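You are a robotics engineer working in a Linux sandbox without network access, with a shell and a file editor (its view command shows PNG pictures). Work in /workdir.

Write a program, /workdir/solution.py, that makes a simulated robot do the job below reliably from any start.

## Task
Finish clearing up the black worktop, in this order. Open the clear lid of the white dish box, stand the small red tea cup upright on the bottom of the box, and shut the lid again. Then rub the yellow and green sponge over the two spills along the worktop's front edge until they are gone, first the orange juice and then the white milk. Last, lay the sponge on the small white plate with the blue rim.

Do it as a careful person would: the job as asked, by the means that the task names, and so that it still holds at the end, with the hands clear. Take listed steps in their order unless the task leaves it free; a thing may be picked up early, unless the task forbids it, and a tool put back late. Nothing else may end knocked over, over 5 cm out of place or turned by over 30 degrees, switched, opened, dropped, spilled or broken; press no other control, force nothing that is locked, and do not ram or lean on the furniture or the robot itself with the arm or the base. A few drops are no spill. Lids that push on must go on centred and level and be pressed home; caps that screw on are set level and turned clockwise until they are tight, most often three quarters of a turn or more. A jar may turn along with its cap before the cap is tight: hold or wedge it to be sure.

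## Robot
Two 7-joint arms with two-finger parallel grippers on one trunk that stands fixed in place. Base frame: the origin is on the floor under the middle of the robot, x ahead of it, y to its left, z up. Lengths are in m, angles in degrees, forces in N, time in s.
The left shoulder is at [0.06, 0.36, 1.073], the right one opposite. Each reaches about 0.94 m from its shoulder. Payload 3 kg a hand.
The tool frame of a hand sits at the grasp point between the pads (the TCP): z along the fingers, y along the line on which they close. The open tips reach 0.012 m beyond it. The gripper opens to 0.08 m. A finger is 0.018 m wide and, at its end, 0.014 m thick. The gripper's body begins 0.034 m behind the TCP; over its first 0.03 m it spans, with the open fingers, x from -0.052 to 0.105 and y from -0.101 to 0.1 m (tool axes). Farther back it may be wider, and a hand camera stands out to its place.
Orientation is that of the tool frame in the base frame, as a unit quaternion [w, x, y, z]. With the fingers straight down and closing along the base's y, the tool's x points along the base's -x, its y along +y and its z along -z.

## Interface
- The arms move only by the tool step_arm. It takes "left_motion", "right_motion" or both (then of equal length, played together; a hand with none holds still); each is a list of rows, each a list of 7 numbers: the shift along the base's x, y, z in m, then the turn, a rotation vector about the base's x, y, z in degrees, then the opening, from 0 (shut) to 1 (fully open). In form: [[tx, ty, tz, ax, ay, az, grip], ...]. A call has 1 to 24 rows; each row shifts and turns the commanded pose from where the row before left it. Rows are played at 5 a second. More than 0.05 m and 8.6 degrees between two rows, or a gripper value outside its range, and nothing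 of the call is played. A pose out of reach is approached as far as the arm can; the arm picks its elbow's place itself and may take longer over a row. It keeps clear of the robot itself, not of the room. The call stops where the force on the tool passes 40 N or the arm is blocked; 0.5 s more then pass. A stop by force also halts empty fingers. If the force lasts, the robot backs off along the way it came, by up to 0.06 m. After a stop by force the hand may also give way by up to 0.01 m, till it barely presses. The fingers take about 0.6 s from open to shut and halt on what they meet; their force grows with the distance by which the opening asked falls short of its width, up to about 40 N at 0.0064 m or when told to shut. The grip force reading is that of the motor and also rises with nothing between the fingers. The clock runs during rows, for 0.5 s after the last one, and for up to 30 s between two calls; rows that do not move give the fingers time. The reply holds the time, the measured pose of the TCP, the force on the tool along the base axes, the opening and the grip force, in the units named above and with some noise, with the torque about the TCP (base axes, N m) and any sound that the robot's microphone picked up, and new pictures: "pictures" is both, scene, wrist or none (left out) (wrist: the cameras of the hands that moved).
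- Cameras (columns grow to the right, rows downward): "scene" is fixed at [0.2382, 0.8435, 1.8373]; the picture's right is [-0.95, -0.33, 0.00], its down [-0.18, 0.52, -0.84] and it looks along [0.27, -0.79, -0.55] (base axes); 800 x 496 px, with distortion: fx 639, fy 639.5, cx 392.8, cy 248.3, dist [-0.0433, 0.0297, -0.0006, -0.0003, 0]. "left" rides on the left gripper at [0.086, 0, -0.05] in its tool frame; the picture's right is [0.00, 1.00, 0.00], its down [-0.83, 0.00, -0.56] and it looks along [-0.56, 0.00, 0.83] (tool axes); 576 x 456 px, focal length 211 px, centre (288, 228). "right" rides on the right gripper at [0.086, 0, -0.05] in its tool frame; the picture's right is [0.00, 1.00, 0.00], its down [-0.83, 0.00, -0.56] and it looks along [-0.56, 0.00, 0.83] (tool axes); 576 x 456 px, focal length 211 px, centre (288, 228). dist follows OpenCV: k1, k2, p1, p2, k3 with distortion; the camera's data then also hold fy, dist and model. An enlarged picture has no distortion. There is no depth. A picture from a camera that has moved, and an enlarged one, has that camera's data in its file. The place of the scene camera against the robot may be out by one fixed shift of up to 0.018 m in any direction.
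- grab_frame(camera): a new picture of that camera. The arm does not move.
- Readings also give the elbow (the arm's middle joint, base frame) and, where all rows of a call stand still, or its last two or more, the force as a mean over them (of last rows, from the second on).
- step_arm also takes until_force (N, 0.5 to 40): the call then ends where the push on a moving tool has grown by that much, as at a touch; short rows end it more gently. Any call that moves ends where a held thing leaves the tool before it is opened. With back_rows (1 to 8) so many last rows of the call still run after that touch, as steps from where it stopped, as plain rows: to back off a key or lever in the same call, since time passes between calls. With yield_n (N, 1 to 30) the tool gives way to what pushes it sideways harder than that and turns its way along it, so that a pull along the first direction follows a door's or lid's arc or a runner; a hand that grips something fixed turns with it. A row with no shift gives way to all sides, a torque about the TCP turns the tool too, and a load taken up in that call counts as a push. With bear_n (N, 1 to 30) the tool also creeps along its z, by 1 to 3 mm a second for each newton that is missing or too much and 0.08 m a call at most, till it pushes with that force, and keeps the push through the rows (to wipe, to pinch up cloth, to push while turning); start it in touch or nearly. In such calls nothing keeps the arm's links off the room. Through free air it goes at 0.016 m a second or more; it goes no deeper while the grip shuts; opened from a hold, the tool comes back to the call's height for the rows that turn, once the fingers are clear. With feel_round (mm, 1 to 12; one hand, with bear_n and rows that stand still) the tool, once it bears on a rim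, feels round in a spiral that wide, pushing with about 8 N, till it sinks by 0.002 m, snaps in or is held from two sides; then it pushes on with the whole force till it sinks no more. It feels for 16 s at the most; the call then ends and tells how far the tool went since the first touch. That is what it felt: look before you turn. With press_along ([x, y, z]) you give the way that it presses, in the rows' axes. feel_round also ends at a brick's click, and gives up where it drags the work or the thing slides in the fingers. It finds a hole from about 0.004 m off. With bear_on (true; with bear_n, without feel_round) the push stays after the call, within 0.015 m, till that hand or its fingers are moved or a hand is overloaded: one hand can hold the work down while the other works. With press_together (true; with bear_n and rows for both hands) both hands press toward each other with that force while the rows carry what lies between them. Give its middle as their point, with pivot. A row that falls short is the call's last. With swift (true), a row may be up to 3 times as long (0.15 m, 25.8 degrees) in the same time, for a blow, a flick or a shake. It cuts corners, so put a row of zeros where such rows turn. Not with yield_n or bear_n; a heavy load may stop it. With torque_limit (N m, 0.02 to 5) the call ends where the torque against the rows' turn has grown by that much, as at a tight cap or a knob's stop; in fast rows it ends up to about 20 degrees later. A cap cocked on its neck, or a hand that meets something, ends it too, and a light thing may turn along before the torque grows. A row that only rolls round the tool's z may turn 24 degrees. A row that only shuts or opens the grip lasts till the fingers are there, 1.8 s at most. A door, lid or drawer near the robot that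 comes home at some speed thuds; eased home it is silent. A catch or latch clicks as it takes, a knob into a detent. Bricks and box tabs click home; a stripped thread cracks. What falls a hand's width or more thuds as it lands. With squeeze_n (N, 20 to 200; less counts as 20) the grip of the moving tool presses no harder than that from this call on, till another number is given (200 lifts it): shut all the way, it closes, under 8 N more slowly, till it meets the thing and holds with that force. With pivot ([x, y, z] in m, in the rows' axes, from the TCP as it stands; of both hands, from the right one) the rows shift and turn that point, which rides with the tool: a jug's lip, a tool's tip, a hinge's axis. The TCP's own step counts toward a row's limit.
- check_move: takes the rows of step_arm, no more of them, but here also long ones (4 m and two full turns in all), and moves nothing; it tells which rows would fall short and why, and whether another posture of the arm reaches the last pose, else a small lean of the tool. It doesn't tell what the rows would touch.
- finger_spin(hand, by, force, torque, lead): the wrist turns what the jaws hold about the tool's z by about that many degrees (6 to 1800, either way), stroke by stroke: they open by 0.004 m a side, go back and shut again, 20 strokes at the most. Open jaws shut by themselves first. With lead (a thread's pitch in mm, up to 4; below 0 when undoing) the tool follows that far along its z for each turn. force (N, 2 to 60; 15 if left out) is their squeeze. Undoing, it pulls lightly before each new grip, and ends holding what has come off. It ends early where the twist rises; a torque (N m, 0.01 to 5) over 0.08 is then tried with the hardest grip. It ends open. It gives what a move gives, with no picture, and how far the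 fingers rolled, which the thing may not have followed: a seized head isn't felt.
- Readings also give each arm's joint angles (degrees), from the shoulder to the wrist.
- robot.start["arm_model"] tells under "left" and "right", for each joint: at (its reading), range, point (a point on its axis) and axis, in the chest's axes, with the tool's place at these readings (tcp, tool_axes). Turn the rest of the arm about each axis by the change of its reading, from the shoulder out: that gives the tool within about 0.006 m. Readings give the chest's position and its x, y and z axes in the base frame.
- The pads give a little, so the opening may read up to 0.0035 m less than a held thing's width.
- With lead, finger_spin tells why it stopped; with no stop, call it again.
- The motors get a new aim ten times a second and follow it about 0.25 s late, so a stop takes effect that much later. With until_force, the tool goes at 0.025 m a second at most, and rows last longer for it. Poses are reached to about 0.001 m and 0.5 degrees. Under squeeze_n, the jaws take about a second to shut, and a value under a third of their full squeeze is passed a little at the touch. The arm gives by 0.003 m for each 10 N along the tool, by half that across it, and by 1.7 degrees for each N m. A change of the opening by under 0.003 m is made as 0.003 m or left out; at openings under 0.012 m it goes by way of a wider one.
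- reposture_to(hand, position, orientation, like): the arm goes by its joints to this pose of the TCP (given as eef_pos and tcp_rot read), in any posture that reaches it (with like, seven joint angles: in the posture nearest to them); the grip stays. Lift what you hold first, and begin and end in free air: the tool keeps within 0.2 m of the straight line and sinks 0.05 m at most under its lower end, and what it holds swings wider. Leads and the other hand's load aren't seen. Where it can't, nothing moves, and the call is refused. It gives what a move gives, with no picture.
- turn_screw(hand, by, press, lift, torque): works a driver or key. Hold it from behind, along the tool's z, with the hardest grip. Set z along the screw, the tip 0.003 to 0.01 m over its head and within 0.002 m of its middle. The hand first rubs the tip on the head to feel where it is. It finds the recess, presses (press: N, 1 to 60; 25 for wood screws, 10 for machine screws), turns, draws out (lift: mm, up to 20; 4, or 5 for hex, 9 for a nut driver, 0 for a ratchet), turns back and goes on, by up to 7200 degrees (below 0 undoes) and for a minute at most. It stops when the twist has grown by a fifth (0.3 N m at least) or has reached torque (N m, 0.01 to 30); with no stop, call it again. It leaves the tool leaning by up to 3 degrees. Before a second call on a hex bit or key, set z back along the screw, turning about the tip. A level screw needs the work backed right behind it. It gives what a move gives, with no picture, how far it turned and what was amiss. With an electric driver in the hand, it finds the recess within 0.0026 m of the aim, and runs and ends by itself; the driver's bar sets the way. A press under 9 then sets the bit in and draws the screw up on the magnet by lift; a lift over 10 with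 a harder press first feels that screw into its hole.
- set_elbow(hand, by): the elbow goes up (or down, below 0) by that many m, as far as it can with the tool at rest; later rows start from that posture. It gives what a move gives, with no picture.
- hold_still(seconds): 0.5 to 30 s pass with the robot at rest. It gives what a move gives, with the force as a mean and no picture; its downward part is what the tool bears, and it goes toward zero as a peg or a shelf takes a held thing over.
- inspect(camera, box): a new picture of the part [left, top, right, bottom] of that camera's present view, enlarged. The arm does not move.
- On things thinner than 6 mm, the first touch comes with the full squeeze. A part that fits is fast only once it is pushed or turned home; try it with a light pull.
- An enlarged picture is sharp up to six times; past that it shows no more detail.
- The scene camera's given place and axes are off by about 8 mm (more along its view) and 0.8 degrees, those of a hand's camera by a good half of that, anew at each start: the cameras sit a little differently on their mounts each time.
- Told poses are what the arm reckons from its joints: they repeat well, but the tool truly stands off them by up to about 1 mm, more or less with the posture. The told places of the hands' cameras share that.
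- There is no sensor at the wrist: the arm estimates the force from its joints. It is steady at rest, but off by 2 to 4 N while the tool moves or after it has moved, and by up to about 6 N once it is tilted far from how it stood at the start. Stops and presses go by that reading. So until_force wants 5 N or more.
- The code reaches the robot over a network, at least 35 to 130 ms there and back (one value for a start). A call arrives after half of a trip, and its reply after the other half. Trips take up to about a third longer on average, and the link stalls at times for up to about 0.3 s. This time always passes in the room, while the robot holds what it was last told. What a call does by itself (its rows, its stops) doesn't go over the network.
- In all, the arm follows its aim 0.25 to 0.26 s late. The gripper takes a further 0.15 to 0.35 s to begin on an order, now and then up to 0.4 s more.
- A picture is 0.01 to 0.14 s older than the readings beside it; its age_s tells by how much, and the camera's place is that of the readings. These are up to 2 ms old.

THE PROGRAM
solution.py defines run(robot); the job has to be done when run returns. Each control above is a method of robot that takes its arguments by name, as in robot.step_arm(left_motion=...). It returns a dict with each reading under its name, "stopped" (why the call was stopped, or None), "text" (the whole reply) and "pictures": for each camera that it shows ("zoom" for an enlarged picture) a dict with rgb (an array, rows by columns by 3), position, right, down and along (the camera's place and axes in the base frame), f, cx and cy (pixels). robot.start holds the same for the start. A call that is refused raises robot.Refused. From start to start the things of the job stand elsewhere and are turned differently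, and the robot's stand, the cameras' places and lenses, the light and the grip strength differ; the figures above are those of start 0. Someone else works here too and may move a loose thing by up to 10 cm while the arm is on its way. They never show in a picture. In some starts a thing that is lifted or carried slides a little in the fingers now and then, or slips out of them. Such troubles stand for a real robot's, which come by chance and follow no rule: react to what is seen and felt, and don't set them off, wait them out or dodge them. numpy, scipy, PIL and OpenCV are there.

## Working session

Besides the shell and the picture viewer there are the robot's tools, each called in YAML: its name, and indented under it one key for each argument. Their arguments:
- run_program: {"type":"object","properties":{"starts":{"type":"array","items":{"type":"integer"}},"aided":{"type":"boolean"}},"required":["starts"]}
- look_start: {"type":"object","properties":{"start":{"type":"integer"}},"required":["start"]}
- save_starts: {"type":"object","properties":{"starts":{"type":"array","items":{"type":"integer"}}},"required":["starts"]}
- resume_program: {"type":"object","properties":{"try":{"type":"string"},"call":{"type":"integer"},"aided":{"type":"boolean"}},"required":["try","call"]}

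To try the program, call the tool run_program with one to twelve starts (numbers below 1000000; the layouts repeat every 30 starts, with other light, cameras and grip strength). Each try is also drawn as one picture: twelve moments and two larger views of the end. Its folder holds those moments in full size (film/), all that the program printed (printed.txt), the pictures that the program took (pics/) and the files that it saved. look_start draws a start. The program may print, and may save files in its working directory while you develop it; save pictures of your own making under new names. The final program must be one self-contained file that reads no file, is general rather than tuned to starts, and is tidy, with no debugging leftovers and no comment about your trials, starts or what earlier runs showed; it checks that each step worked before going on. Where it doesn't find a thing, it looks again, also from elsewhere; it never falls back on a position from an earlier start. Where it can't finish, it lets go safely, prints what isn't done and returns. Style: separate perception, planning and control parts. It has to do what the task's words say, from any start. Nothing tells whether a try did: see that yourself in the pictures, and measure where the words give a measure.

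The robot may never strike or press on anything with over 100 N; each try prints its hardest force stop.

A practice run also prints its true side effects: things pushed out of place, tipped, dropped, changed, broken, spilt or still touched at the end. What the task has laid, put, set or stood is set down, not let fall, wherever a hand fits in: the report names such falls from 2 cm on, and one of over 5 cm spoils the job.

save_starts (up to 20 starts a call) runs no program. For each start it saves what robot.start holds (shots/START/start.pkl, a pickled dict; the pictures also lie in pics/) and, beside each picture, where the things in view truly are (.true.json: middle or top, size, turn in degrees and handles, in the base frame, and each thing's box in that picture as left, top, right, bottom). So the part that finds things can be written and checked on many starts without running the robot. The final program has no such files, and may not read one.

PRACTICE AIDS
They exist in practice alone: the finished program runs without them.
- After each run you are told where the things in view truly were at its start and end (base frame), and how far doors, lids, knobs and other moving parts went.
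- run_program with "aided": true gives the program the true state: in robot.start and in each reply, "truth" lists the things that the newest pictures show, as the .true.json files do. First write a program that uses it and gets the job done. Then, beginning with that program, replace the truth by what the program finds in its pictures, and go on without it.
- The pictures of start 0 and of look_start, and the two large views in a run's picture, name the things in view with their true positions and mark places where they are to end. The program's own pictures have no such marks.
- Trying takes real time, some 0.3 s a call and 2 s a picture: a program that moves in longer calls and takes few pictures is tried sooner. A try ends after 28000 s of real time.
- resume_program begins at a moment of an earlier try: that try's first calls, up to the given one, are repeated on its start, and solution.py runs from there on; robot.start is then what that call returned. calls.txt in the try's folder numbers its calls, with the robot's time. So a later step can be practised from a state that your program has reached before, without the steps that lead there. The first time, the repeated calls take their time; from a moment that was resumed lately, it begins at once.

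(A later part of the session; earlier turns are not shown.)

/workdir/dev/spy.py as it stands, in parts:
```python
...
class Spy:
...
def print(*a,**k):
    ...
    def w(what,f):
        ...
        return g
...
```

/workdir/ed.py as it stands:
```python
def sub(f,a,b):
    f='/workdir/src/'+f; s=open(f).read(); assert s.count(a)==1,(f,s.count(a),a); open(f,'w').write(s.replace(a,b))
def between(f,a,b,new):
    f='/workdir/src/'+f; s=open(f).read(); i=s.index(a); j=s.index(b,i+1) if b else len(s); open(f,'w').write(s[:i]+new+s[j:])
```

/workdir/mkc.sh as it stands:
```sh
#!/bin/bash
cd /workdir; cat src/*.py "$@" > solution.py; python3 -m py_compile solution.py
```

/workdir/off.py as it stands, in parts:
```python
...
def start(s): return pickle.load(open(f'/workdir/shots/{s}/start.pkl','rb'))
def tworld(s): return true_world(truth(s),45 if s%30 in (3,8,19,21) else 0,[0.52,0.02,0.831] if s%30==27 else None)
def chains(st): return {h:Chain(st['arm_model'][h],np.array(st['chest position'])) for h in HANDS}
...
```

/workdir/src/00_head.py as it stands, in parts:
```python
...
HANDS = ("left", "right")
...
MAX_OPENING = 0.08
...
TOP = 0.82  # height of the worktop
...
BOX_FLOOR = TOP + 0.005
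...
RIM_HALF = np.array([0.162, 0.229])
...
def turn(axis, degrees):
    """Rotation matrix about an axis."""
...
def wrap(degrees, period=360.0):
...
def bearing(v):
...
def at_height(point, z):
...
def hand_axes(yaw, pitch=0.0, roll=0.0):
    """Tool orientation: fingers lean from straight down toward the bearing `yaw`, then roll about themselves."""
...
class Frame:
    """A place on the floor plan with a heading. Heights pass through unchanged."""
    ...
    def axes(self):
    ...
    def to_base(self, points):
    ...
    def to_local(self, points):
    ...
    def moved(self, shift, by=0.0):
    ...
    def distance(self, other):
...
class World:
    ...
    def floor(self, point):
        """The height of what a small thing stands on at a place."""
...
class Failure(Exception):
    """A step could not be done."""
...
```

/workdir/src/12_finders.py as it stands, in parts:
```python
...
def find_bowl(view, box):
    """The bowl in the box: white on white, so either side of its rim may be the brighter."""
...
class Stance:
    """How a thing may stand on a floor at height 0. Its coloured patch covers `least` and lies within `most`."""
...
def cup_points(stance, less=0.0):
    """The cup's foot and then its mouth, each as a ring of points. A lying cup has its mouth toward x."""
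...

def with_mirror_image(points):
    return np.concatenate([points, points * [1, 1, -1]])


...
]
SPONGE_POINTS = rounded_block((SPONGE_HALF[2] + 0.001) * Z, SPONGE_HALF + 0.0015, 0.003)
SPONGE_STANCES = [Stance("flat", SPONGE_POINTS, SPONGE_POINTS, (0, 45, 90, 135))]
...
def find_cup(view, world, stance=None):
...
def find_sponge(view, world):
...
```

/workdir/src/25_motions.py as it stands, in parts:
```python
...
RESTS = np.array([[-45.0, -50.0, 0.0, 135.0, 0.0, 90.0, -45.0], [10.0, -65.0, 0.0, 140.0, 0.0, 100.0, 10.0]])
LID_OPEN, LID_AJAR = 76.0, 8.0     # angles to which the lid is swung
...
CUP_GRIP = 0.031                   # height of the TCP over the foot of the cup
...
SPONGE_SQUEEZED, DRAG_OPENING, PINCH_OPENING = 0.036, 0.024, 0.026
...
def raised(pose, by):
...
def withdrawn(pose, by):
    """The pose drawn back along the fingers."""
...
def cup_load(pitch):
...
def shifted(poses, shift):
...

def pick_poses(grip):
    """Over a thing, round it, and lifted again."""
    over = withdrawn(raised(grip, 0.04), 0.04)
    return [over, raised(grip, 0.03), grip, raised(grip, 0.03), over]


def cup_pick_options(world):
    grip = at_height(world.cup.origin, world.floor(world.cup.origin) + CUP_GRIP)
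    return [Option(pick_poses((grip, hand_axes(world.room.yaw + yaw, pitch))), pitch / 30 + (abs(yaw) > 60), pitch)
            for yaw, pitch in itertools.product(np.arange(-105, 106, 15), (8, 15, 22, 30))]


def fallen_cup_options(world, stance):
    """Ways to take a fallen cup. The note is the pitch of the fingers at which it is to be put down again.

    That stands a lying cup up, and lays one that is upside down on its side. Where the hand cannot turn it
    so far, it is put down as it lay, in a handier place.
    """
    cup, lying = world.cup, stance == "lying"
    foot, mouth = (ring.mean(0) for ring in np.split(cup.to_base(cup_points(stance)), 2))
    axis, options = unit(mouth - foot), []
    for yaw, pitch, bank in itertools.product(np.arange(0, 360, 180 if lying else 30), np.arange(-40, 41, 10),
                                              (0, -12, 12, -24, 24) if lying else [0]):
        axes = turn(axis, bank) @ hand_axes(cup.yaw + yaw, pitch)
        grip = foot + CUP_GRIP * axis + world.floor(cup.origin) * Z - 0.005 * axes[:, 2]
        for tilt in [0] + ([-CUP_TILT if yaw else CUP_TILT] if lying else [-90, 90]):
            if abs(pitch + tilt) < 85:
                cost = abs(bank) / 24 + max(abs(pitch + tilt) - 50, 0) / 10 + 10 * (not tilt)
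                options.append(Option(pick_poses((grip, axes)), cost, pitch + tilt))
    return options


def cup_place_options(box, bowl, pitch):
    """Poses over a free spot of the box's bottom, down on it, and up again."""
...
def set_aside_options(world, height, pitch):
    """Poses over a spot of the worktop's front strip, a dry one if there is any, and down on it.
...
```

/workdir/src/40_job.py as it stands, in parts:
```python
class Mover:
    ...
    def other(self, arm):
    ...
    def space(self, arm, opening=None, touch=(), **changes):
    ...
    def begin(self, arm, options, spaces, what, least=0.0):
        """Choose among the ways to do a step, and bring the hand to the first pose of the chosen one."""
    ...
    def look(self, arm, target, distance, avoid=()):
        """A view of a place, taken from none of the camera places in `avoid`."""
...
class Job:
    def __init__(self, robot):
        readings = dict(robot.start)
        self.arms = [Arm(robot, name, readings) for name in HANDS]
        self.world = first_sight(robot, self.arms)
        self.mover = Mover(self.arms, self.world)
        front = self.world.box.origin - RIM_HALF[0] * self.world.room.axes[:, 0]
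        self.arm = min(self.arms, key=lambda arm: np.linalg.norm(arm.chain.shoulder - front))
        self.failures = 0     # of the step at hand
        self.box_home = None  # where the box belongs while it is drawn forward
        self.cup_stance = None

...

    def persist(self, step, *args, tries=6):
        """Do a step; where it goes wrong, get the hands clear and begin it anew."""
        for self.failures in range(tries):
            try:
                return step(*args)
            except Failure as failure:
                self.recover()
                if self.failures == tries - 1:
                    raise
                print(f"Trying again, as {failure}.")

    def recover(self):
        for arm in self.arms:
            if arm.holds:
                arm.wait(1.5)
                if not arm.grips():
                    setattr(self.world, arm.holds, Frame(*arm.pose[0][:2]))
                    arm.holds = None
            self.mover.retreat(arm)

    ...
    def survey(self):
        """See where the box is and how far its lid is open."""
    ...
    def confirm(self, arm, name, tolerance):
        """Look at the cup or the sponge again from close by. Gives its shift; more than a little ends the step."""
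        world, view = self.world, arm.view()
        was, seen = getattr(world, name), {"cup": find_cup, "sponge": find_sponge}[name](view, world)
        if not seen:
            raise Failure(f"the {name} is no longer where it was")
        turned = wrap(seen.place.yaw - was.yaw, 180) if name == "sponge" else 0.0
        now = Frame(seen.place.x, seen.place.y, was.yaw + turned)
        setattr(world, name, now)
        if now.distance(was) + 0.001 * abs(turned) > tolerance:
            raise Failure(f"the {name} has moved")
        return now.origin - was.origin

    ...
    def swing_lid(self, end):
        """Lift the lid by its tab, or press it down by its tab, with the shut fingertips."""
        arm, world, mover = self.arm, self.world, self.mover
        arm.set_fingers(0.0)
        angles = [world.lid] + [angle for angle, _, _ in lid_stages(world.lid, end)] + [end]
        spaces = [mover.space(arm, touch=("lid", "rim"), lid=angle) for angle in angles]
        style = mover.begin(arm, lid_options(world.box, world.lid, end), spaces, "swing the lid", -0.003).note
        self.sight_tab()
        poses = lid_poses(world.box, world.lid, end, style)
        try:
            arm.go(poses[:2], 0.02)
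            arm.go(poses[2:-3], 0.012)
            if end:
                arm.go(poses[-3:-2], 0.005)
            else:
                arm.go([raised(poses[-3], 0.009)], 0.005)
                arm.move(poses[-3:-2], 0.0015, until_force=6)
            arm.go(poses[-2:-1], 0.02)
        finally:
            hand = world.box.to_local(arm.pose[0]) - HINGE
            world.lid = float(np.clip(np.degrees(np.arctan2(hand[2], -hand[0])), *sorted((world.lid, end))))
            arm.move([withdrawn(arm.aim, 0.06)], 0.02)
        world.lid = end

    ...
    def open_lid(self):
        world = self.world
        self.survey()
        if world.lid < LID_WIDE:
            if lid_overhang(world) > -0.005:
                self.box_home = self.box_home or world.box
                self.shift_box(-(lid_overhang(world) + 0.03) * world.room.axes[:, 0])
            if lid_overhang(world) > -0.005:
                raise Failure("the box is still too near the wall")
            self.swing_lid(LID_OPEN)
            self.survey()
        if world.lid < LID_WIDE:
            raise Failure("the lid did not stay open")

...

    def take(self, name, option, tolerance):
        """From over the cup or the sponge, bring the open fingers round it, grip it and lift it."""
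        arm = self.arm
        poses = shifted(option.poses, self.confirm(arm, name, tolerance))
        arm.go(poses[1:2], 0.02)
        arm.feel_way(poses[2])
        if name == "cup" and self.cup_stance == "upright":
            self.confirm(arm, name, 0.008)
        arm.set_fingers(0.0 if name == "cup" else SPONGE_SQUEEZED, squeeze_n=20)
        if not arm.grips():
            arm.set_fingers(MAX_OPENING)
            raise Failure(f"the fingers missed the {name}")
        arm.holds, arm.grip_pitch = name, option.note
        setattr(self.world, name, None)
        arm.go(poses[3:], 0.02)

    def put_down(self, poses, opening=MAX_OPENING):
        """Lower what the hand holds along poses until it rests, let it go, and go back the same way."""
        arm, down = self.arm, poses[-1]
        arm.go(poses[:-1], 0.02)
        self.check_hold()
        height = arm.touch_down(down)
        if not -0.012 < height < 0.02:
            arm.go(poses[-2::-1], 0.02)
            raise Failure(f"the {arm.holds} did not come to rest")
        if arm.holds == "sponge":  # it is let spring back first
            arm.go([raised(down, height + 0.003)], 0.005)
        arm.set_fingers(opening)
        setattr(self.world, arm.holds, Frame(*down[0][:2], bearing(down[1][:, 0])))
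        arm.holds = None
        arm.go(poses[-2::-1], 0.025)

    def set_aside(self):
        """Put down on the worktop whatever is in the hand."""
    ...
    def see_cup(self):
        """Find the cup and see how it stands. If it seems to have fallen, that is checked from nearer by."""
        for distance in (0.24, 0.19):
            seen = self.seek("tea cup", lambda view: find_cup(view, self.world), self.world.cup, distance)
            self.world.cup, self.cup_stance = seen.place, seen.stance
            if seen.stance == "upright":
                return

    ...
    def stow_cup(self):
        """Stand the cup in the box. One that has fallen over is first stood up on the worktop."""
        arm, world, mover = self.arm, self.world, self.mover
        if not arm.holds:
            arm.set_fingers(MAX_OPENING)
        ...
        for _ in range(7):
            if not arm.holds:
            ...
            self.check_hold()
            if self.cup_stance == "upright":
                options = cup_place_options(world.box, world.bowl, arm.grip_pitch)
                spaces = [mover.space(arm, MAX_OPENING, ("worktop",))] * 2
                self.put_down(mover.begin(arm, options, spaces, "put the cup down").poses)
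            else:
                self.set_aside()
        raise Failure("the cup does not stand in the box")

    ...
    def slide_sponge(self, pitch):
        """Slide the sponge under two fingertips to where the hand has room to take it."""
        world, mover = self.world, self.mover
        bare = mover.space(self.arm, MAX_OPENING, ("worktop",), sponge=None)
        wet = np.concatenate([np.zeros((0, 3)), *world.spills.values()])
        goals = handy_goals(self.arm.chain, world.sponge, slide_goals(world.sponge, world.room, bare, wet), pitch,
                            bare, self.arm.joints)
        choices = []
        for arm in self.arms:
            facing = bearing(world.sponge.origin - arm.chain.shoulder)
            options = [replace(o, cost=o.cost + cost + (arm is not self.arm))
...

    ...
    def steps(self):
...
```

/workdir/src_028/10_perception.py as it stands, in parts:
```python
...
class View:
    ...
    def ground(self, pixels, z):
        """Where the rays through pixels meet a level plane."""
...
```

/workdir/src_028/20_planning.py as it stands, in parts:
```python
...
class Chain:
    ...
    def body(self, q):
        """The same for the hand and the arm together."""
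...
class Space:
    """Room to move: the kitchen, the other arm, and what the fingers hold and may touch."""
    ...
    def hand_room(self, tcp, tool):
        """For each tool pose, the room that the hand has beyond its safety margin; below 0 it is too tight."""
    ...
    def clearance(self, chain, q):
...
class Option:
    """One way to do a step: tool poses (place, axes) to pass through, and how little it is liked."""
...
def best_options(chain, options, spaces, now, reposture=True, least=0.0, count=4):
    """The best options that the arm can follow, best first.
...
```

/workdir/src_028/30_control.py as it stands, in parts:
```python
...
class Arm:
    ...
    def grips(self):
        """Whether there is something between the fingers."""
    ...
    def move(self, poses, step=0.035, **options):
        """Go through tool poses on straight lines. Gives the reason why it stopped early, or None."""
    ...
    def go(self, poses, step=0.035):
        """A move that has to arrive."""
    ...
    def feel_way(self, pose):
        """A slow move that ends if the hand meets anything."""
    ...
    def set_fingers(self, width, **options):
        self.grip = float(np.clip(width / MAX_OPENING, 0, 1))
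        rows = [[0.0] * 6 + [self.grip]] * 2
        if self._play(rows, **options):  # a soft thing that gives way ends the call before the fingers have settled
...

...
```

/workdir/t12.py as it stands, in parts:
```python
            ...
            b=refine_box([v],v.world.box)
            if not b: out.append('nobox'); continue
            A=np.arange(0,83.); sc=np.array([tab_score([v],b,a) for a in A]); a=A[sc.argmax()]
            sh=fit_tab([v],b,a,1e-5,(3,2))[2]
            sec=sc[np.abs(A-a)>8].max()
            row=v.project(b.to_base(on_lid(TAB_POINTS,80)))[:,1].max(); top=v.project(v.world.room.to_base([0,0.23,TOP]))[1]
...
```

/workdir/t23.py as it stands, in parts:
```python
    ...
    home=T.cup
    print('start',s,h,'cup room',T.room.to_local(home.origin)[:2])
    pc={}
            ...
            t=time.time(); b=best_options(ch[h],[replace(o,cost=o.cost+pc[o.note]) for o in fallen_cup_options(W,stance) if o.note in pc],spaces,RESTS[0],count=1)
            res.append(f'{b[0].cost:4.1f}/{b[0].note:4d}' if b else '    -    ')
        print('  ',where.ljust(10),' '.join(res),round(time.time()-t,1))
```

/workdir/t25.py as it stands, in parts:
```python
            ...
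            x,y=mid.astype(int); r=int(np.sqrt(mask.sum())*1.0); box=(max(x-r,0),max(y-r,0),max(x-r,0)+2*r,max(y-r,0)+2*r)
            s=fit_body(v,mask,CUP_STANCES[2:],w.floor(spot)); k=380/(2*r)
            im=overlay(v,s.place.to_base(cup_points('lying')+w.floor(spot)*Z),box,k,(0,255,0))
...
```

View /workdir/v/a.png

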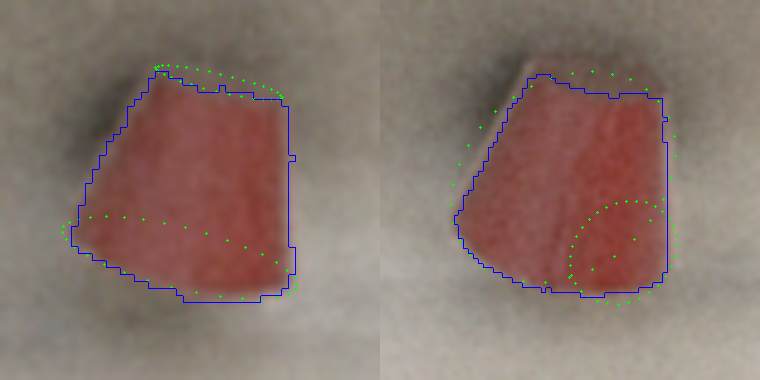

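```bash
cd /workdir; python3 - <<'EOF'
from ed import *
f='12_finders.py'
between(f,'def with_mirror_image','SPONGE_POINTS =','''def cup_stance(name):
    """Not all of the cup shows red: its foot is grey, and from above its glossy outside mirrors the ground."""
    most, (foot, mouth) = cup_points(name), np.split(cup_points(name, 0.001), 2)
    if name == "upright":  # it is also seen from low down, where the worktop mirrors it
        return Stance(name, mouth, np.concatenate([most, most * [1, 1, -1]]))
    least = np.concatenate([mouth, foot[foot[:, 2] > foot[:, 2].mean() - 0.002]])
    return Stance(name, least, most, tuple(range(0, 360, 45 if name == "lying" else 360)))


CUP_STANCES = [cup_stance(name) for name in ("upright", "upside down", "lying")]
''')
f='40_job.py'
sub(f,'''        was, seen = getattr(world, name), {"cup": find_cup, "sponge": find_sponge}[name](view, world)
        if not seen:
            raise Failure(f"the {name} is no longer where it was")
        turned = wrap(seen.place.yaw - was.yaw, 180) if name == "sponge" else 0.0
''','''        was = getattr(world, name)
        seen = find_cup(view, world, self.cup_stance) if name == "cup" else find_sponge(view, world)
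        if not seen:
            raise Failure(f"the {name} is no longer where it was")
        turned = wrap(seen.place.yaw - was.yaw, 180) if name == "sponge" else 0.0
''')
between(f,'    def take(self','    def put_down','''    def take(self, name, option, tolerance):
        """From over the cup or the sponge, bring the open fingers round it, grip it and lift it."""
        arm, watch = self.arm, name == "cup" and self.cup_stance == "upright"
        poses = shifted(option.poses, self.confirm(arm, name, tolerance))
        try:
            arm.go(poses[1:2], 0.02)
            if watch:
                self.confirm(arm, name, 0.012)
            arm.feel_way(poses[2])
            if watch:
                self.confirm(arm, name, 0.012)
            arm.set_fingers(0.0 if name == "cup" else SPONGE_SQUEEZED, squeeze_n=20)
            if not arm.grips():
                arm.set_fingers(MAX_OPENING)
                raise Failure(f"the fingers missed the {name}")
            arm.holds, arm.grip_pitch = name, option.note
            setattr(self.world, name, None)
        finally:
            arm.move(poses[3:], 0.02)

''')
sub(f,'''        """Find the cup and see how it stands. If it seems to have fallen, that is checked from nearer by."""''','''        """Find the cup and see how it stands. Unless it is plainly upright, that is checked from nearer by."""''')
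sub(f,'''            if seen.stance == "upright":
                return''','''            if seen.stance == "upright" and seen.error < 0.0007:
                return''')
EOF
python3 t25.py | grep -v "^   "; python3 t26.py 0.25 029_start1 029_start5 028_start158
cat > t27.py <<'EOF'
from off import *
import sys
for s in map(int,sys.argv[1:]):
    st=start(s); ch=chains(st); T=tworld(s); T.lid=76
    if s==25: T.box=T.box.moved((-0.125,0))
    front=T.box.origin-RIM_HALF[0]*T.room.axes[:,0]
    h=min(HANDS,key=lambda h:np.linalg.norm(ch[h].shoulder-front)); o=HANDS[h=='left']
    room=Space(T,(ch[h].body(RESTS[0])[0][0],ch[h].body(RESTS[0])[1])).clearance(ch[o],RESTS); c,r=ch[o].body(RESTS[room.clip(max=0.06).argmax()]); other=(c[0],r)
    hx,hy,_=T.room.to_local(T.cup.origin); bx,by,_=T.room.to_local(T.box.origin)
    print('start',s,h,'cup room',round(hx,3),round(hy,3),'box',round(bx,3),round(by,3))
    free=Space(replace(T,cup=None),other)
    for x in (0.02,0.06,0.10,0.12,0.135,0.15,0.17):
        row=[]
        for dy in (-0.1,-0.05,0,0.05,0.1):
            p=T.room.to_base([x,hy+dy,0])
            if free.distance(np.array([at_height(p,TOP+0.045)]))[0]<0.031 or np.hypot(x-hx,dy)>0.115: row.append('   . '); continue
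            W=replace(T,cup=Frame(p[0],p[1]))
            spaces=[Space(W,other,0.08,("cup","worktop"))]*3+[Space(replace(W,cup=None),other,0.055,("worktop",))]*2
            b=best_options(ch[h],cup_pick_options(W),spaces,RESTS[0],count=1)
            row.append(f'{b[0].note:4d} ' if b else '  XX ')
        print('  ',x,'\t',''.join(row))
EOF
python3 t27.py 0 5 13 3 20 22 28 25
```

```text
029_start1 7 look<stow_cup 783 [ 0.572 -0.28   1.17 ] {'name': 'tea cup', 'centre': [0.76, -0.252, 0.847], 'size': [0.06, 0.06, 0.045], 'yaw': -74.0, 'tilt': 77, 'foot_top_z': [0.804, 0.89]}
029_start1 8 look<seek 1549 [ 0.597 -0.241  1.051] {'name': 'tea cup', 'centre': [0.76, -0.252, 0.847], 'size': [0.06, 0.06, 0.045], 'yaw': -74.0, 'tilt': 77, 'foot_top_z': [0.804, 0.89]}
028 158 4 look<seek      z 1.08 true 0 [0.1 5.6 2.4]  off [-3. -3.]
028 158 5 confirm<close_ z 0.97 true 0 [0.  3.7 1.7]  off [-2.  0.]
028 158 6 confirm<close_ z 0.89 true 0 [1.8 4.6 2.9]  off [3. 2.]
028 158 7 look<seek      z 1.06 true 0 [0.3 2.7 1.5]  off [ 3. -8.]
028 158 9 look<seek      z 1.03 true 0 [0.  5.8 2.4]  off [-6. -5.]
029 1 4 look<seek      z 1.07 true 0 [0.2 5.6 2.5]  off [-0.  1.]
029 1 5 confirm<take   z 0.97 true 0 [0. 4. 2.]  off [-1.  1.]
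029 1 6 confirm<take   z 0.89 true 0 [0.8 5.9 3.5]  off [-1. -0.]
029 1 8 look<seek      z 1.05 true 2 [1.3 2.4 0.9]  off [16.  3.]
029 5 4 look<seek      z 1.07 true 0 [0.1 5.2 2.2]  off [-1. -0.]
029 5 5 confirm<take   z 0.95 true 0 [0.  4.1 1.6]  off [-1. -0.]
029 5 6 confirm<take   z 0.87 true 0 [3.7 9.9 4.8]  off [1. 0.]
029 5 8 look<seek      z 1.07 true 2 [2.6 4.  0.1]  off [-3.  0.]
029 5 9 look<seek      z 1.07 true 2 [1.6 3.2 0.1]  off [-3.  1.]
029 5 10 confirm<take   z 0.96 true 2 [1.5 2.6 0. ]  off [-2. -0.]
029 5 11 look<seek      z 1.07 true 0 [0.  4.7 2. ]  off [-0. -0.]
029 5 12 confirm<take   z 0.97 true 0 [0.  4.  1.7]  off [-1.  0.]
029 5 13 confirm<take   z 0.89 true 0 [0.8 5.9 3.5]  off [ 4. -0.]
029 5 14 look<seek      z 1.05 true 0 [0.2 2.9 1.5]  off [-1. -1.]
start 0 right cup room 0.072 0.26 box 0.305 0.23
   0.02 	    8    8    8    8    8 
   0.06 	    8    8    8    8    8 
   0.1 	   15   15   15   15   15 
   0.12 	   30   30   30   30   30 
   0.135 	    .    .    .    .    . 
   0.15 	    .    .    .    .    . 
   0.17 	    .    .    .    .    . 
start 5 right cup room 0.091 0.269 box 0.305 0.23
   0.02 	    .    8    8    8    . 
   0.06 	    8    8    8    8    8 
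   0.1 	   15   15   15   15   15 
   0.12 	   30   30   30   30   30 
   0.135 	    .    .    .    .    . 
   0.15 	    .    .    .    .    . 
   0.17 	    .    .    .    .    . 
start 13 right cup room 0.079 0.264 box 0.305 0.23
   0.02 	    .    8    8    8    . 
   0.06 	    8    8    8    8    8 
   0.1 	   15   15   15   15   15 
   0.12 	   30   XX   30   30   30 
   0.135 	    .    .    .    .    . 
   0.15 	    .    .    .    .    . 
   0.17 	    .    .    .    .    . 
start 3 left cup room 0.051 0.258 box 0.305 0.23
   0.02 	    8    8    8    8    8 
   0.06 	    8    8    8    8    8 
   0.1 	   15   15   15   15   15 
   0.12 	    .   30   30   30    . 
   0.135 	    .    .    .    .    . 
   0.15 	    .    .    .    .    . 
   0.17 	    .    .    .    .    . 
start 20 right cup room 0.04 0.038 box 0.305 0.23
   0.02 	    8    8    8    8    8 
   0.06 	    8    8    8    8    8 
   0.1 	    .   15   15   15    . 
   0.12 	    .   22   30   30    . 
   0.135 	    .   30    .    .    . 
   0.15 	    .    .    .    .    . 
   0.17 	    .    .    .    .    . 
start 22 right cup room 0.064 0.052 box 0.305 0.23
   0.02 	    8    8   15   15    8 
   0.06 	    8    8    8    8    8 
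   0.1 	    8   15   15   15   15 
   0.12 	    8   30   30   30   30 
   0.135 	    .   XX    .    .    . 
   0.15 	    .    .    .    .    . 
   0.17 	    .    .    .    .    . 
start 28 right cup room 0.044 0.056 box 0.305 0.23
   0.02 	    8    8    8    8    8 
   0.06 	    8    8    8    8    8 
   0.1 	    8   15   15   15   15 
   0.12 	    .   30   30   30    . 
   0.135 	    .   XX    .    .    . 
   0.15 	    .    .    .    .    . 
   0.17 	    .    .    .    .    . 
start 25 right cup room 0.064 0.275 box 0.309 0.257
   0.02 	    8    8    8    8    8 
   0.06 	    8    8    8    8    8 
   0.1 	   15   15   15   15   15 
   0.12 	   30   22   22   22   22 
   0.135 	    .   XX   XX   XX    . 
   0.15 	    .    .    .    .    . 
   0.17 	    .    .    .    .    . 
```

```bash
cd /workdir; sed -i 's/s=fit_body(v,mask,CUP_STANCES\[2:\],w.floor(spot))/s=fit_body(v,mask,[replace(CUP_STANCES[2],headings=(0,))],w.floor(spot))/' t25.py; python3 t25.py | cut -c1-170
```

```text
029_start1 7 look<stow_cup 783 [ 0.572 -0.28   1.17 ] {'name': 'tea cup', 'centre': [0.76, -0.252, 0.847], 'size': [0.06, 0.06, 0.045], 'yaw': -74.0, 'tilt': 77, 'foot_to
    0 Sighting(place=Frame(x=0.7635000179164937, y=-0.2504193175896237, yaw=-13.224599344853187), stance='lying', error=np.float64(0.0011155437999850935))
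    45 Sighting(place=Frame(x=0.7635000204050211, y=-0.2504193189287455, yaw=-13.224717837816408), stance='lying', error=np.float64(0.001115541889535844))
    90 Sighting(place=Frame(x=0.7659787276003818, y=-0.25314407785334536, yaw=109.73311960073062), stance='lying', error=np.float64(0.002061459914043881))
    135 Sighting(place=Frame(x=0.7684035786192421, y=-0.2532193297746724, yaw=133.15168187938895), stance='lying', error=np.float64(0.002091414538312023))
    180 Sighting(place=Frame(x=0.7710631270098041, y=-0.24775367043563784, yaw=210.02895388754465), stance='lying', error=np.float64(0.001555604462424078))
    225 Sighting(place=Frame(x=0.7710630617534345, y=-0.24775361814943325, yaw=210.02948267032684), stance='lying', error=np.float64(0.001555611648788645))
    270 Sighting(place=Frame(x=0.7710630655317438, y=-0.2477536211767826, yaw=210.02945205420593), stance='lying', error=np.float64(0.0015556112327419138))
    315 Sighting(place=Frame(x=0.7635000176146202, y=-0.2504193151112374, yaw=346.775429569622), stance='lying', error=np.float64(0.0011155442399778605))
029_start1 8 look<seek 1549 [ 0.597 -0.241  1.051] {'name': 'tea cup', 'centre': [0.76, -0.252, 0.847], 'size': [0.06, 0.06, 0.045], 'yaw': -74.0, 'tilt': 77, 'foot_top_z
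    0 Sighting(place=Frame(x=0.7651921629158753, y=-0.25136224600109364, yaw=-14.450815651876997), stance='lying', error=np.float64(0.0011750147057902668))
    45 Sighting(place=Frame(x=0.7707729918709787, y=-0.256204752744463, yaw=122.23837757335086), stance='lying', error=np.float64(0.0018045901935352562))
    90 Sighting(place=Frame(x=0.7729915600807101, y=-0.2562843915075741, yaw=135.77877574588257), stance='lying', error=np.float64(0.0013479002449218647))
    135 Sighting(place=Frame(x=0.7729915435528456, y=-0.25628438568662953, yaw=135.77870911245776), stance='lying', error=np.float64(0.0013479022817681936))
    180 Sighting(place=Frame(x=0.7763314604489673, y=-0.24895336649805144, yaw=201.1687364693507), stance='lying', error=np.float64(0.0008970545415410673))
    225 Sighting(place=Frame(x=0.7763212123224117, y=-0.24895384468461423, yaw=201.1687899471185), stance='lying', error=np.float64(0.0008961056827642068))
    270 Sighting(place=Frame(x=0.7763244769770593, y=-0.24895548784589958, yaw=201.16838845782934), stance='lying', error=np.float64(0.0008964688292471299))
    315 Sighting(place=Frame(x=0.7651921403908958, y=-0.2513622574360581, yaw=345.54975719916365), stance='lying', error=np.float64(0.00117502115759806))
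```

View /workdir/v/a.png

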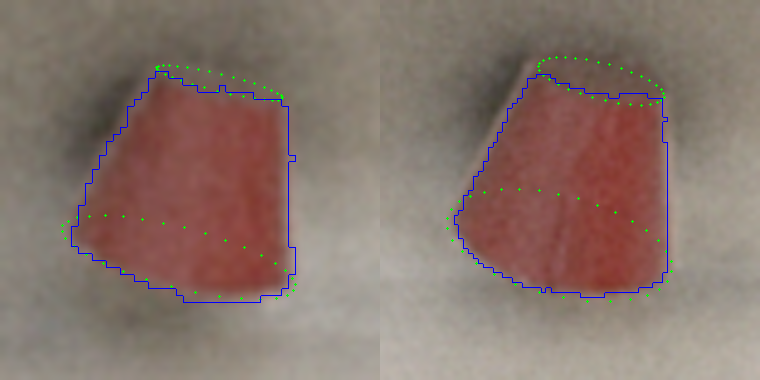

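```bash
cd /workdir; python3 - <<'EOF'
from ed import *
f='12_finders.py'
sub(f,'np.split(cup_points(name, 0.001), 2)','np.split(cup_points(name, 0.001 if name == "upright" else 0.003), 2)')
f='25_motions.py'
between(f,'def cup_pick_options','def fallen_cup_options','''def cup_pick_options(world):
    grip = at_height(world.cup.origin, world.floor(world.cup.origin) + CUP_GRIP)
    return [Option(pick_poses((grip, hand_axes(world.room.yaw + yaw + 180 * (pitch < 0), pitch))),
                   abs(pitch) / 30 + (abs(yaw) > 60) + 3 * (abs(pitch) > 30), pitch)
            for yaw, pitch in itertools.product(np.arange(-105, 106, 15), (8, 15, 22, 30, 38, -38, -48))]


''')
f='40_job.py'
sub(f,'''            if self.cup_stance == "upright":
                options = cup_place_options(world.box, world.bowl, arm.grip_pitch)
                spaces = [mover.space(arm, MAX_OPENING, ("worktop",))] * 2
                self.put_down(mover.begin(arm, options, spaces, "put the cup down").poses)
            else:
                self.set_aside()
''','''            options = cup_place_options(world.box, world.bowl, arm.grip_pitch) if self.cup_stance == "upright" else []
            spaces = [mover.space(arm, MAX_OPENING, ("worktop",))] * 2
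            try:
                self.put_down(mover.begin(arm, options, spaces, "put the cup down").poses)
            except NoWay:
                self.set_aside()
''')
sub(f,'"""Stand the cup in the box. One that has fallen over is first stood up on the worktop."""','"""Stand the cup in the box. If it has fallen over or is held awkwardly, it is first stood on the worktop."""')
EOF
python3 t26.py 0.25 029_start1 029_start5 028_start158 | grep seek; python3 t27.py 13 22 28 25
cat > t28.py <<'EOF'
from off import *
import sys
for s in map(int,sys.argv[1:]):
    st=start(s); ch=chains(st); T=tworld(s); T.lid=76; T.cup=None
    if s==25: T.box=T.box.moved((-0.125,0))
    front=T.box.origin-RIM_HALF[0]*T.room.axes[:,0]
    h=min(HANDS,key=lambda h:np.linalg.norm(ch[h].shoulder-front)); o=HANDS[h=='left']
    room=Space(T,(ch[h].body(RESTS[0])[0][0],ch[h].body(RESTS[0])[1])).clearance(ch[o],RESTS); c,r=ch[o].body(RESTS[room.clip(max=0.06).argmax()]); other=(c[0],r)
    row=[]
    for g in (8,15,22,30,38,-38,-48):
        sp=[Space(T,other,0.08,("worktop",),cup_load(g))]*2
        b=best_options(ch[h],cup_place_options(T.box,T.bowl,g),sp,RESTS[0],count=1); c=best_options(ch[h],set_aside_options(T,CUP_GRIP,g),sp,RESTS[0],count=1)
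        row.append(f'{g}: {b[0].cost if b else -1:.1f}/{c[0].cost if c else -1:.1f}')
    print(s,*row,sep='  ')
EOF
python3 t28.py 0 13 22 3 25
```

```text
028 158 4 look<seek      z 1.08 true 0 [0.1 5.6 2.4]  off [-3. -3.]
028 158 7 look<seek      z 1.06 true 0 [0.3 2.1 0.9]  off [ 3. -8.]
028 158 9 look<seek      z 1.03 true 0 [0.  5.8 2.3]  off [-6. -5.]
029 1 4 look<seek      z 1.07 true 0 [0.2 5.6 2.4]  off [-0.  1.]
029 1 8 look<seek      z 1.05 true 2 [1.3 1.5 0. ]  off [4. 1.]
029 5 4 look<seek      z 1.07 true 0 [0.1 5.2 2.2]  off [-1. -0.]
029 5 8 look<seek      z 1.07 true 2 [2.6 3.8 0.1]  off [-3.  1.]
029 5 9 look<seek      z 1.07 true 2 [1.6 3.2 0.1]  off [-3.  1.]
029 5 11 look<seek      z 1.07 true 0 [0.  4.7 1.9]  off [-0. -0.]
029 5 14 look<seek      z 1.05 true 0 [0.2 2.2 0.9]  off [-1. -1.]
start 13 right cup room 0.079 0.264 box 0.305 0.23
   0.02 	    .    8    8    8    . 
   0.06 	    8    8    8    8    8 
   0.1 	   15   15   15   15   15 
   0.12 	   30   XX   30   30   30 
   0.135 	    .    .    .    .    . 
   0.15 	    .    .    .    .    . 
   0.17 	    .    .    .    .    . 
start 22 right cup room 0.064 0.052 box 0.305 0.23
   0.02 	    8    8   15   15    8 
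   0.06 	    8    8    8    8    8 
   0.1 	    8   15   15   15   15 
   0.12 	    8   30   30   30   30 
   0.135 	    .   XX    .    .    . 
   0.15 	    .    .    .    .    . 
   0.17 	    .    .    .    .    . 
start 28 right cup room 0.044 0.056 box 0.305 0.23
   0.02 	    8    8    8    8    8 
   0.06 	    8    8    8    8    8 
   0.1 	    8   15   15   15   15 
   0.12 	    .   30   30   30    . 
   0.135 	    .   XX    .    .    . 
   0.15 	    .    .    .    .    . 
   0.17 	    .    .    .    .    . 
start 25 right cup room 0.064 0.275 box 0.309 0.257
   0.02 	    8    8    8    8    8 
   0.06 	    8    8    8    8    8 
   0.1 	   15   15   15   15   15 
   0.12 	   30   22   22   22   22 
   0.135 	    .   XX   XX   XX    . 
   0.15 	    .    .    .    .    . 
   0.17 	    .    .    .    .    . 
0  8: 0.9/0.6  15: 1.0/0.6  22: 1.7/0.7  30: 1.9/0.8  38: 2.5/1.8  -38: 1.3/0.9  -48: 1.3/1.0
13  8: 0.8/0.8  15: 0.9/0.9  22: 1.6/0.9  30: 1.9/1.0  38: 2.3/1.3  -38: 1.1/0.8  -48: 1.2/1.0
22  8: 0.8/0.8  15: 0.9/0.9  22: 1.6/0.9  30: 1.9/1.0  38: 2.3/1.3  -38: 1.1/0.8  -48: 1.2/1.0
3  8: 0.8/0.8  15: 0.8/0.9  22: 1.1/1.0  30: 1.2/1.2  38: 2.8/1.2  -38: 1.1/0.9  -48: 1.2/0.7
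25  8: 0.8/0.7  15: 0.9/0.6  22: 1.0/0.7  30: 1.1/1.0  38: 2.4/1.8  -38: 1.2/0.9  -48: 1.2/0.9
```

```bash
cd /workdir; cat > t29.py <<'EOF'
from off import *
for s,x,dy in ((13,0.12,-0.05),(22,0.135,-0.05),(25,0.135,0),(13,0.128,-0.05),(13,0.128,0.0)):
    st=start(s); ch=chains(st); T=tworld(s); T.lid=76
    if s==25: T.box=T.box.moved((-0.125,0))
    h='right'; c,r=ch['left'].body(RESTS[0]); other=(c[0],r)
    hx,hy,_=T.room.to_local(T.cup.origin); p=T.room.to_base([x,hy+dy,0]); W=replace(T,cup=Frame(p[0],p[1]))
    spaces=[Space(W,other,0.08,("cup","worktop"))]*3+[Space(replace(W,cup=None),other,0.055,("worktop",))]*2
    O=cup_pick_options(W); print(s,x,dy)
    for g in (22,30,38,-38,-48):
        oo=[o for o in O if o.note==g]
        rooms=np.array([[sp.hand_room(o.poses[i][0][None],o.poses[i][1][None])[0] for i,sp in enumerate(spaces)] for o in oo])
        k=rooms.min(1).argmax(); print('  ',g,'yaw',np.arange(-105,106,15)[k],(rooms[k]*1000).round(1),(rooms.min(1)>0).sum(),len(best_options(ch[h],oo,spaces,RESTS[0],count=100)),len(best_options(ch[h],oo,spaces,RESTS[0],least=-0.004,count=100)))
EOF
python3 t29.py
```

```text
13 0.12 -0.05
   22 yaw 0 [ 6.2 -2.1  4.6 -2.1  6.2] 0 0 0
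   30 yaw 0 [20.2  8.8  0.8  8.8 20.2] 3 0 0
   38 yaw 0 [34.2 16.8 -1.2 16.8 34.2] 0 0 0
   -38 yaw -45 [-16.2 -24.3 -14.2 -24.3 -16.2] 0 0 0
   -48 yaw -45 [ -3.9 -10.8 -10.1 -10.8  -3.9] 0 0 0
22 0.135 -0.05
   22 yaw 30 [-5.  -8.6  0.9 -8.6 -5. ] 0 0 0
   30 yaw 15 [ 7.  -2.4  0.8 -2.4  7. ] 0 0 8
   38 yaw 75 [12.7  0.3 -1.2  0.3 12.7] 0 0 54
   -38 yaw 105 [ 3.5 -9.8 -5.6 -9.8  3.5] 0 0 0
   -48 yaw 105 [-16.2 -13.8 -11.9 -13.8 -16.2] 0 0 0
25 0.135 0
   22 yaw 0 [-3.4 -9.6 -3.1 -9.6 -3.4] 0 0 0
   30 yaw 0 [ 9.6 -1.4  0.8 -1.4  9.6] 0 0 4
   38 yaw -15 [18.   7.2 -1.2  7.2 18. ] 0 0 9
   -38 yaw 60 [-23.7 -24.6 -23.1 -24.6 -23.7] 0 0 0
   -48 yaw -45 [-12.4 -19.6 -17.  -19.6 -12.4] 0 0 0
13 0.128 -0.05
   22 yaw 0 [-1.  -8.3 -0.3 -8.3 -1. ] 0 0 0
   30 yaw 0 [12.4  1.2  0.8  1.2 12.4] 1 0 0
   38 yaw -15 [18.6  9.  -1.2  9.  18.6] 0 0 0
   -38 yaw -30 [ -4.3 -24.6 -23.5 -24.6  -4.3] 0 0 0
   -48 yaw -45 [-11.9 -18.8 -16.1 -18.8 -11.9] 0 0 0
13 0.128 0.0
   22 yaw 0 [-1.  -8.3 -0.3 -8.3 -1. ] 0 0 0
   30 yaw 0 [12.4  1.2  0.8  1.2 12.4] 1 0 0
   38 yaw -15 [18.6  9.  -1.2  9.  18.6] 0 0 2
   -38 yaw -30 [ -4.3 -24.6 -23.5 -24.6  -4.3] 0 0 0
   -48 yaw -45 [-11.9 -18.8 -16.1 -18.8 -11.9] 0 0 0
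```

```bash
cd /workdir; python3 - <<'EOF'
from ed import *
f='25_motions.py'
between(f,'def pick_poses','def fallen_cup_options','''def pick_poses(grip):
    """Over a thing, just over it, round it, and lifted again."""
    over, near = withdrawn(raised(grip, 0.04), 0.04), withdrawn(raised(grip, 0.008), 0.026)
    return [over, near, grip, near, over]


def cup_pick_options(world):
    """Ways to take the upright cup. Fingers that lean far grip it higher, to keep the camera off the worktop."""
    grip = at_height(world.cup.origin, world.floor(world.cup.origin) + CUP_GRIP)
    return [Option(pick_poses((grip + max(pitch - 22, 0) / 4000 * Z, hand_axes(world.room.yaw + yaw, pitch))),
                   pitch / 30 + (abs(yaw) > 60), pitch)
            for yaw, pitch in itertools.product(np.arange(-105, 106, 15), (8, 15, 22, 30, 38))]


''')
f='40_job.py'
sub(f,'''        self.arm = min(self.arms, key=lambda arm: np.linalg.norm(arm.chain.shoulder - front))
''','''        self.arm = self.main_arm = min(self.arms, key=lambda arm: np.linalg.norm(arm.chain.shoulder - front))
''')
between(f,'    def persist','    def recover','''    def persist(self, step, tries=6):
        """Do a step; where it goes wrong, get the hands clear and begin it anew, if need be with the other arm."""
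        self.change_arm(self.main_arm)
        for self.failures in range(tries):
            try:
                return step()
            except Failure as failure:
                self.recover()
                if self.failures == tries - 1:
                    raise
                print(f"Trying again, as {failure}.")
                if isinstance(failure, NoWay):
                    self.change_arm(self.mover.other(self.arm))

    def change_arm(self, arm):
        if not self.arm.holds:
            self.arm = arm

''')
sub(f,'''        arm, world, mover = self.arm, self.world, self.mover
        if not arm.holds:
            arm.set_fingers(MAX_OPENING)
            world.bowl = find_bowl(mover.look(arm, world.box.to_base([-0.02, 0, BOX_FLOOR]), 0.36), world.box)
        for _ in range(7):
            if not arm.holds:
''','''        world, mover = self.world, self.mover
        if not world.bowl:
            world.bowl = find_bowl(mover.look(self.arm, world.box.to_base([-0.02, 0, BOX_FLOOR]), 0.36), world.box)
        for _ in range(7):
            arm = self.arm
            if not arm.holds:
                arm.set_fingers(MAX_OPENING)
''')
sub(f,'''            except NoWay:
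                self.set_aside()
''','''            except NoWay:
                self.set_aside()
                self.change_arm(self.main_arm)
''')
sub('30_control.py','''        self.grip = float(np.clip(width / MAX_OPENING, 0, 1))
''','''        if width == MAX_OPENING and self.grip == 1:
            return
        self.grip = float(np.clip(width / MAX_OPENING, 0, 1))
''')
EOF
sed -i 's/for x in (0.02,0.06,0.10,0.12,0.135,0.15,0.17)/for x in (0.06,0.11,0.12,0.13,0.135)/; s/<0.031 or/<0.030 or/' t27.py
python3 - <<'EOF'
s=open('/workdir/t27.py').read()
s=s.replace("row.append(f'{b[0].note:4d} ' if b else '  XX ')","""if not b:
                room=Space(T,other).clearance(ch[h],RESTS); c,r=ch[h].body(RESTS[room.clip(max=0.06).argmax()]); o2=(c[0],r)
                b2=best_options(ch[o],cup_pick_options(W),[Space(W,o2,0.08,("cup","worktop"))]*3+[Space(replace(W,cup=None),o2,0.055,("worktop",))]*2,RESTS[0],count=1)
            row.append(f'{b[0].note:4d} ' if b else ' oth ' if b2 else '  XX ')""")
open('/workdir/t27.py','w').write(s)
EOF
python3 t27.py 13 22 28 25 1
```

```text
start 13 right cup room 0.079 0.264 box 0.305 0.23
   0.06 	    8    8    8    8    8 
   0.11 	   22   22   22   22   22 
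   0.12 	   30  oth   38   30   22 
   0.13 	   30  oth   38   30   30 
   0.135 	  oth  oth   38   38   30 
start 22 right cup room 0.064 0.052 box 0.305 0.23
   0.06 	    8    8    8    8    8 
   0.11 	    8   22   22   22   22 
   0.12 	    8   30   30   30   30 
   0.13 	    .   30   30   30    . 
   0.135 	    .   30   38   38    . 
start 28 right cup room 0.044 0.056 box 0.305 0.23
   0.06 	    8    8    8    8    8 
   0.11 	    .   22   22   22    . 
   0.12 	    .   22   22   22    . 
   0.13 	    .   30   30   30    . 
   0.135 	    .   38   30   30    . 
start 25 right cup room 0.064 0.275 box 0.309 0.257
   0.06 	    8    8    8    8    8 
   0.11 	   22   22   15   15   15 
   0.12 	   22   22   22   22   22 
   0.13 	    .   30   30   30    . 
   0.135 	    .   30   30   30    . 
start 1 right cup room 0.033 0.271 box 0.305 0.23
   0.06 	    8    8    8    8    8 
   0.11 	    .   22   22   22    . 
   0.12 	    .   22   22   22    . 
   0.13 	    .   30   30   30    . 
   0.135 	    .   38   38   38    . 
```

```bash
cd /workdir; python3 - <<'EOF'
from ed import *
sub('40_job.py','''        world = self.world
        self.survey()
        if world.lid > 2 * LID_AJAR:''','''        world = self.world
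        world.bowl = None
        self.survey()
        if world.lid > 2 * LID_AJAR:''')
EOF
cat > dev/dropcup.py <<'EOF'

def PATCH(job,steps):
    import zlib
    global fallen_cup_options
    arm,world=job.arm,job.world
    rng=np.random.default_rng(zlib.crc32(arm.robot.start['pictures']['left']['rgb'].tobytes()))
    mode=MODES[int(rng.integers(len(MODES)))]
    old=job.take_cup; done=[]; oldf=fallen_cup_options
    def take_cup():
        global fallen_cup_options
        if mode=='flip' and len(done)==1 and job.cup_stance=='lying':
            def flipped(w,s):
                out=[]
                for o in oldf(w,s):
                    if o.cost>=10:
                        a=o.poses[2][1]; toward=(-a[:,0])@w.cup.axes[:,0]>0; g=o.note+(-95 if toward else 95)
                        if abs(g)<85: out.append(replace(o,note=g,cost=o.cost-10+abs(g)/10))
                return out
            fallen_cup_options=flipped; done.append(1)
        try: old()
        finally: fallen_cup_options=oldf
        if done: return
        done.append(1); print('DROP mode',mode)
        if mode=='flip':
            arm.grip_pitch=80; job.cup_stance='lying'; return
        if mode=='box':
            o=job.mover.begin(arm,cup_place_options(world.box,world.bowl,arm.grip_pitch),[job.mover.space(arm,MAX_OPENING,("worktop",))]*2,'x')
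        p,a=arm.aim; yaw=bearing(-a[:,0])
        if mode=='box': arm.go([(p,hand_axes(yaw,arm.grip_pitch+rng.uniform(15,30)))])
        else: arm.go([(at_height(p,TOP+0.14),turn(world.room.axes[:,0],rng.uniform(-25,25))@hand_axes(yaw,arm.grip_pitch+rng.uniform(25,40)))])
        g=arm.grip; arm.set_fingers(0.075); arm.set_fingers(g*MAX_OPENING)
    job.take_cup=take_cup
    see=job.see_cup
    def see_cup():
        see(); t=arm.robot.th.get('tea cup',{}); print('seen',job.cup_stance,world.room.to_local(world.cup.origin)[:2].round(3),round(wrap(world.cup.yaw-world.room.yaw)),'truth',world.room.to_local(t['centre']).round(3),t['tilt'])
    job.see_cup=see_cup
    return steps[:2]
MODES=['tilt','flip','box']
EOF
./mkc.sh dev/spy.py dev/dropcup.py && echo ok
```

```text
ok
```

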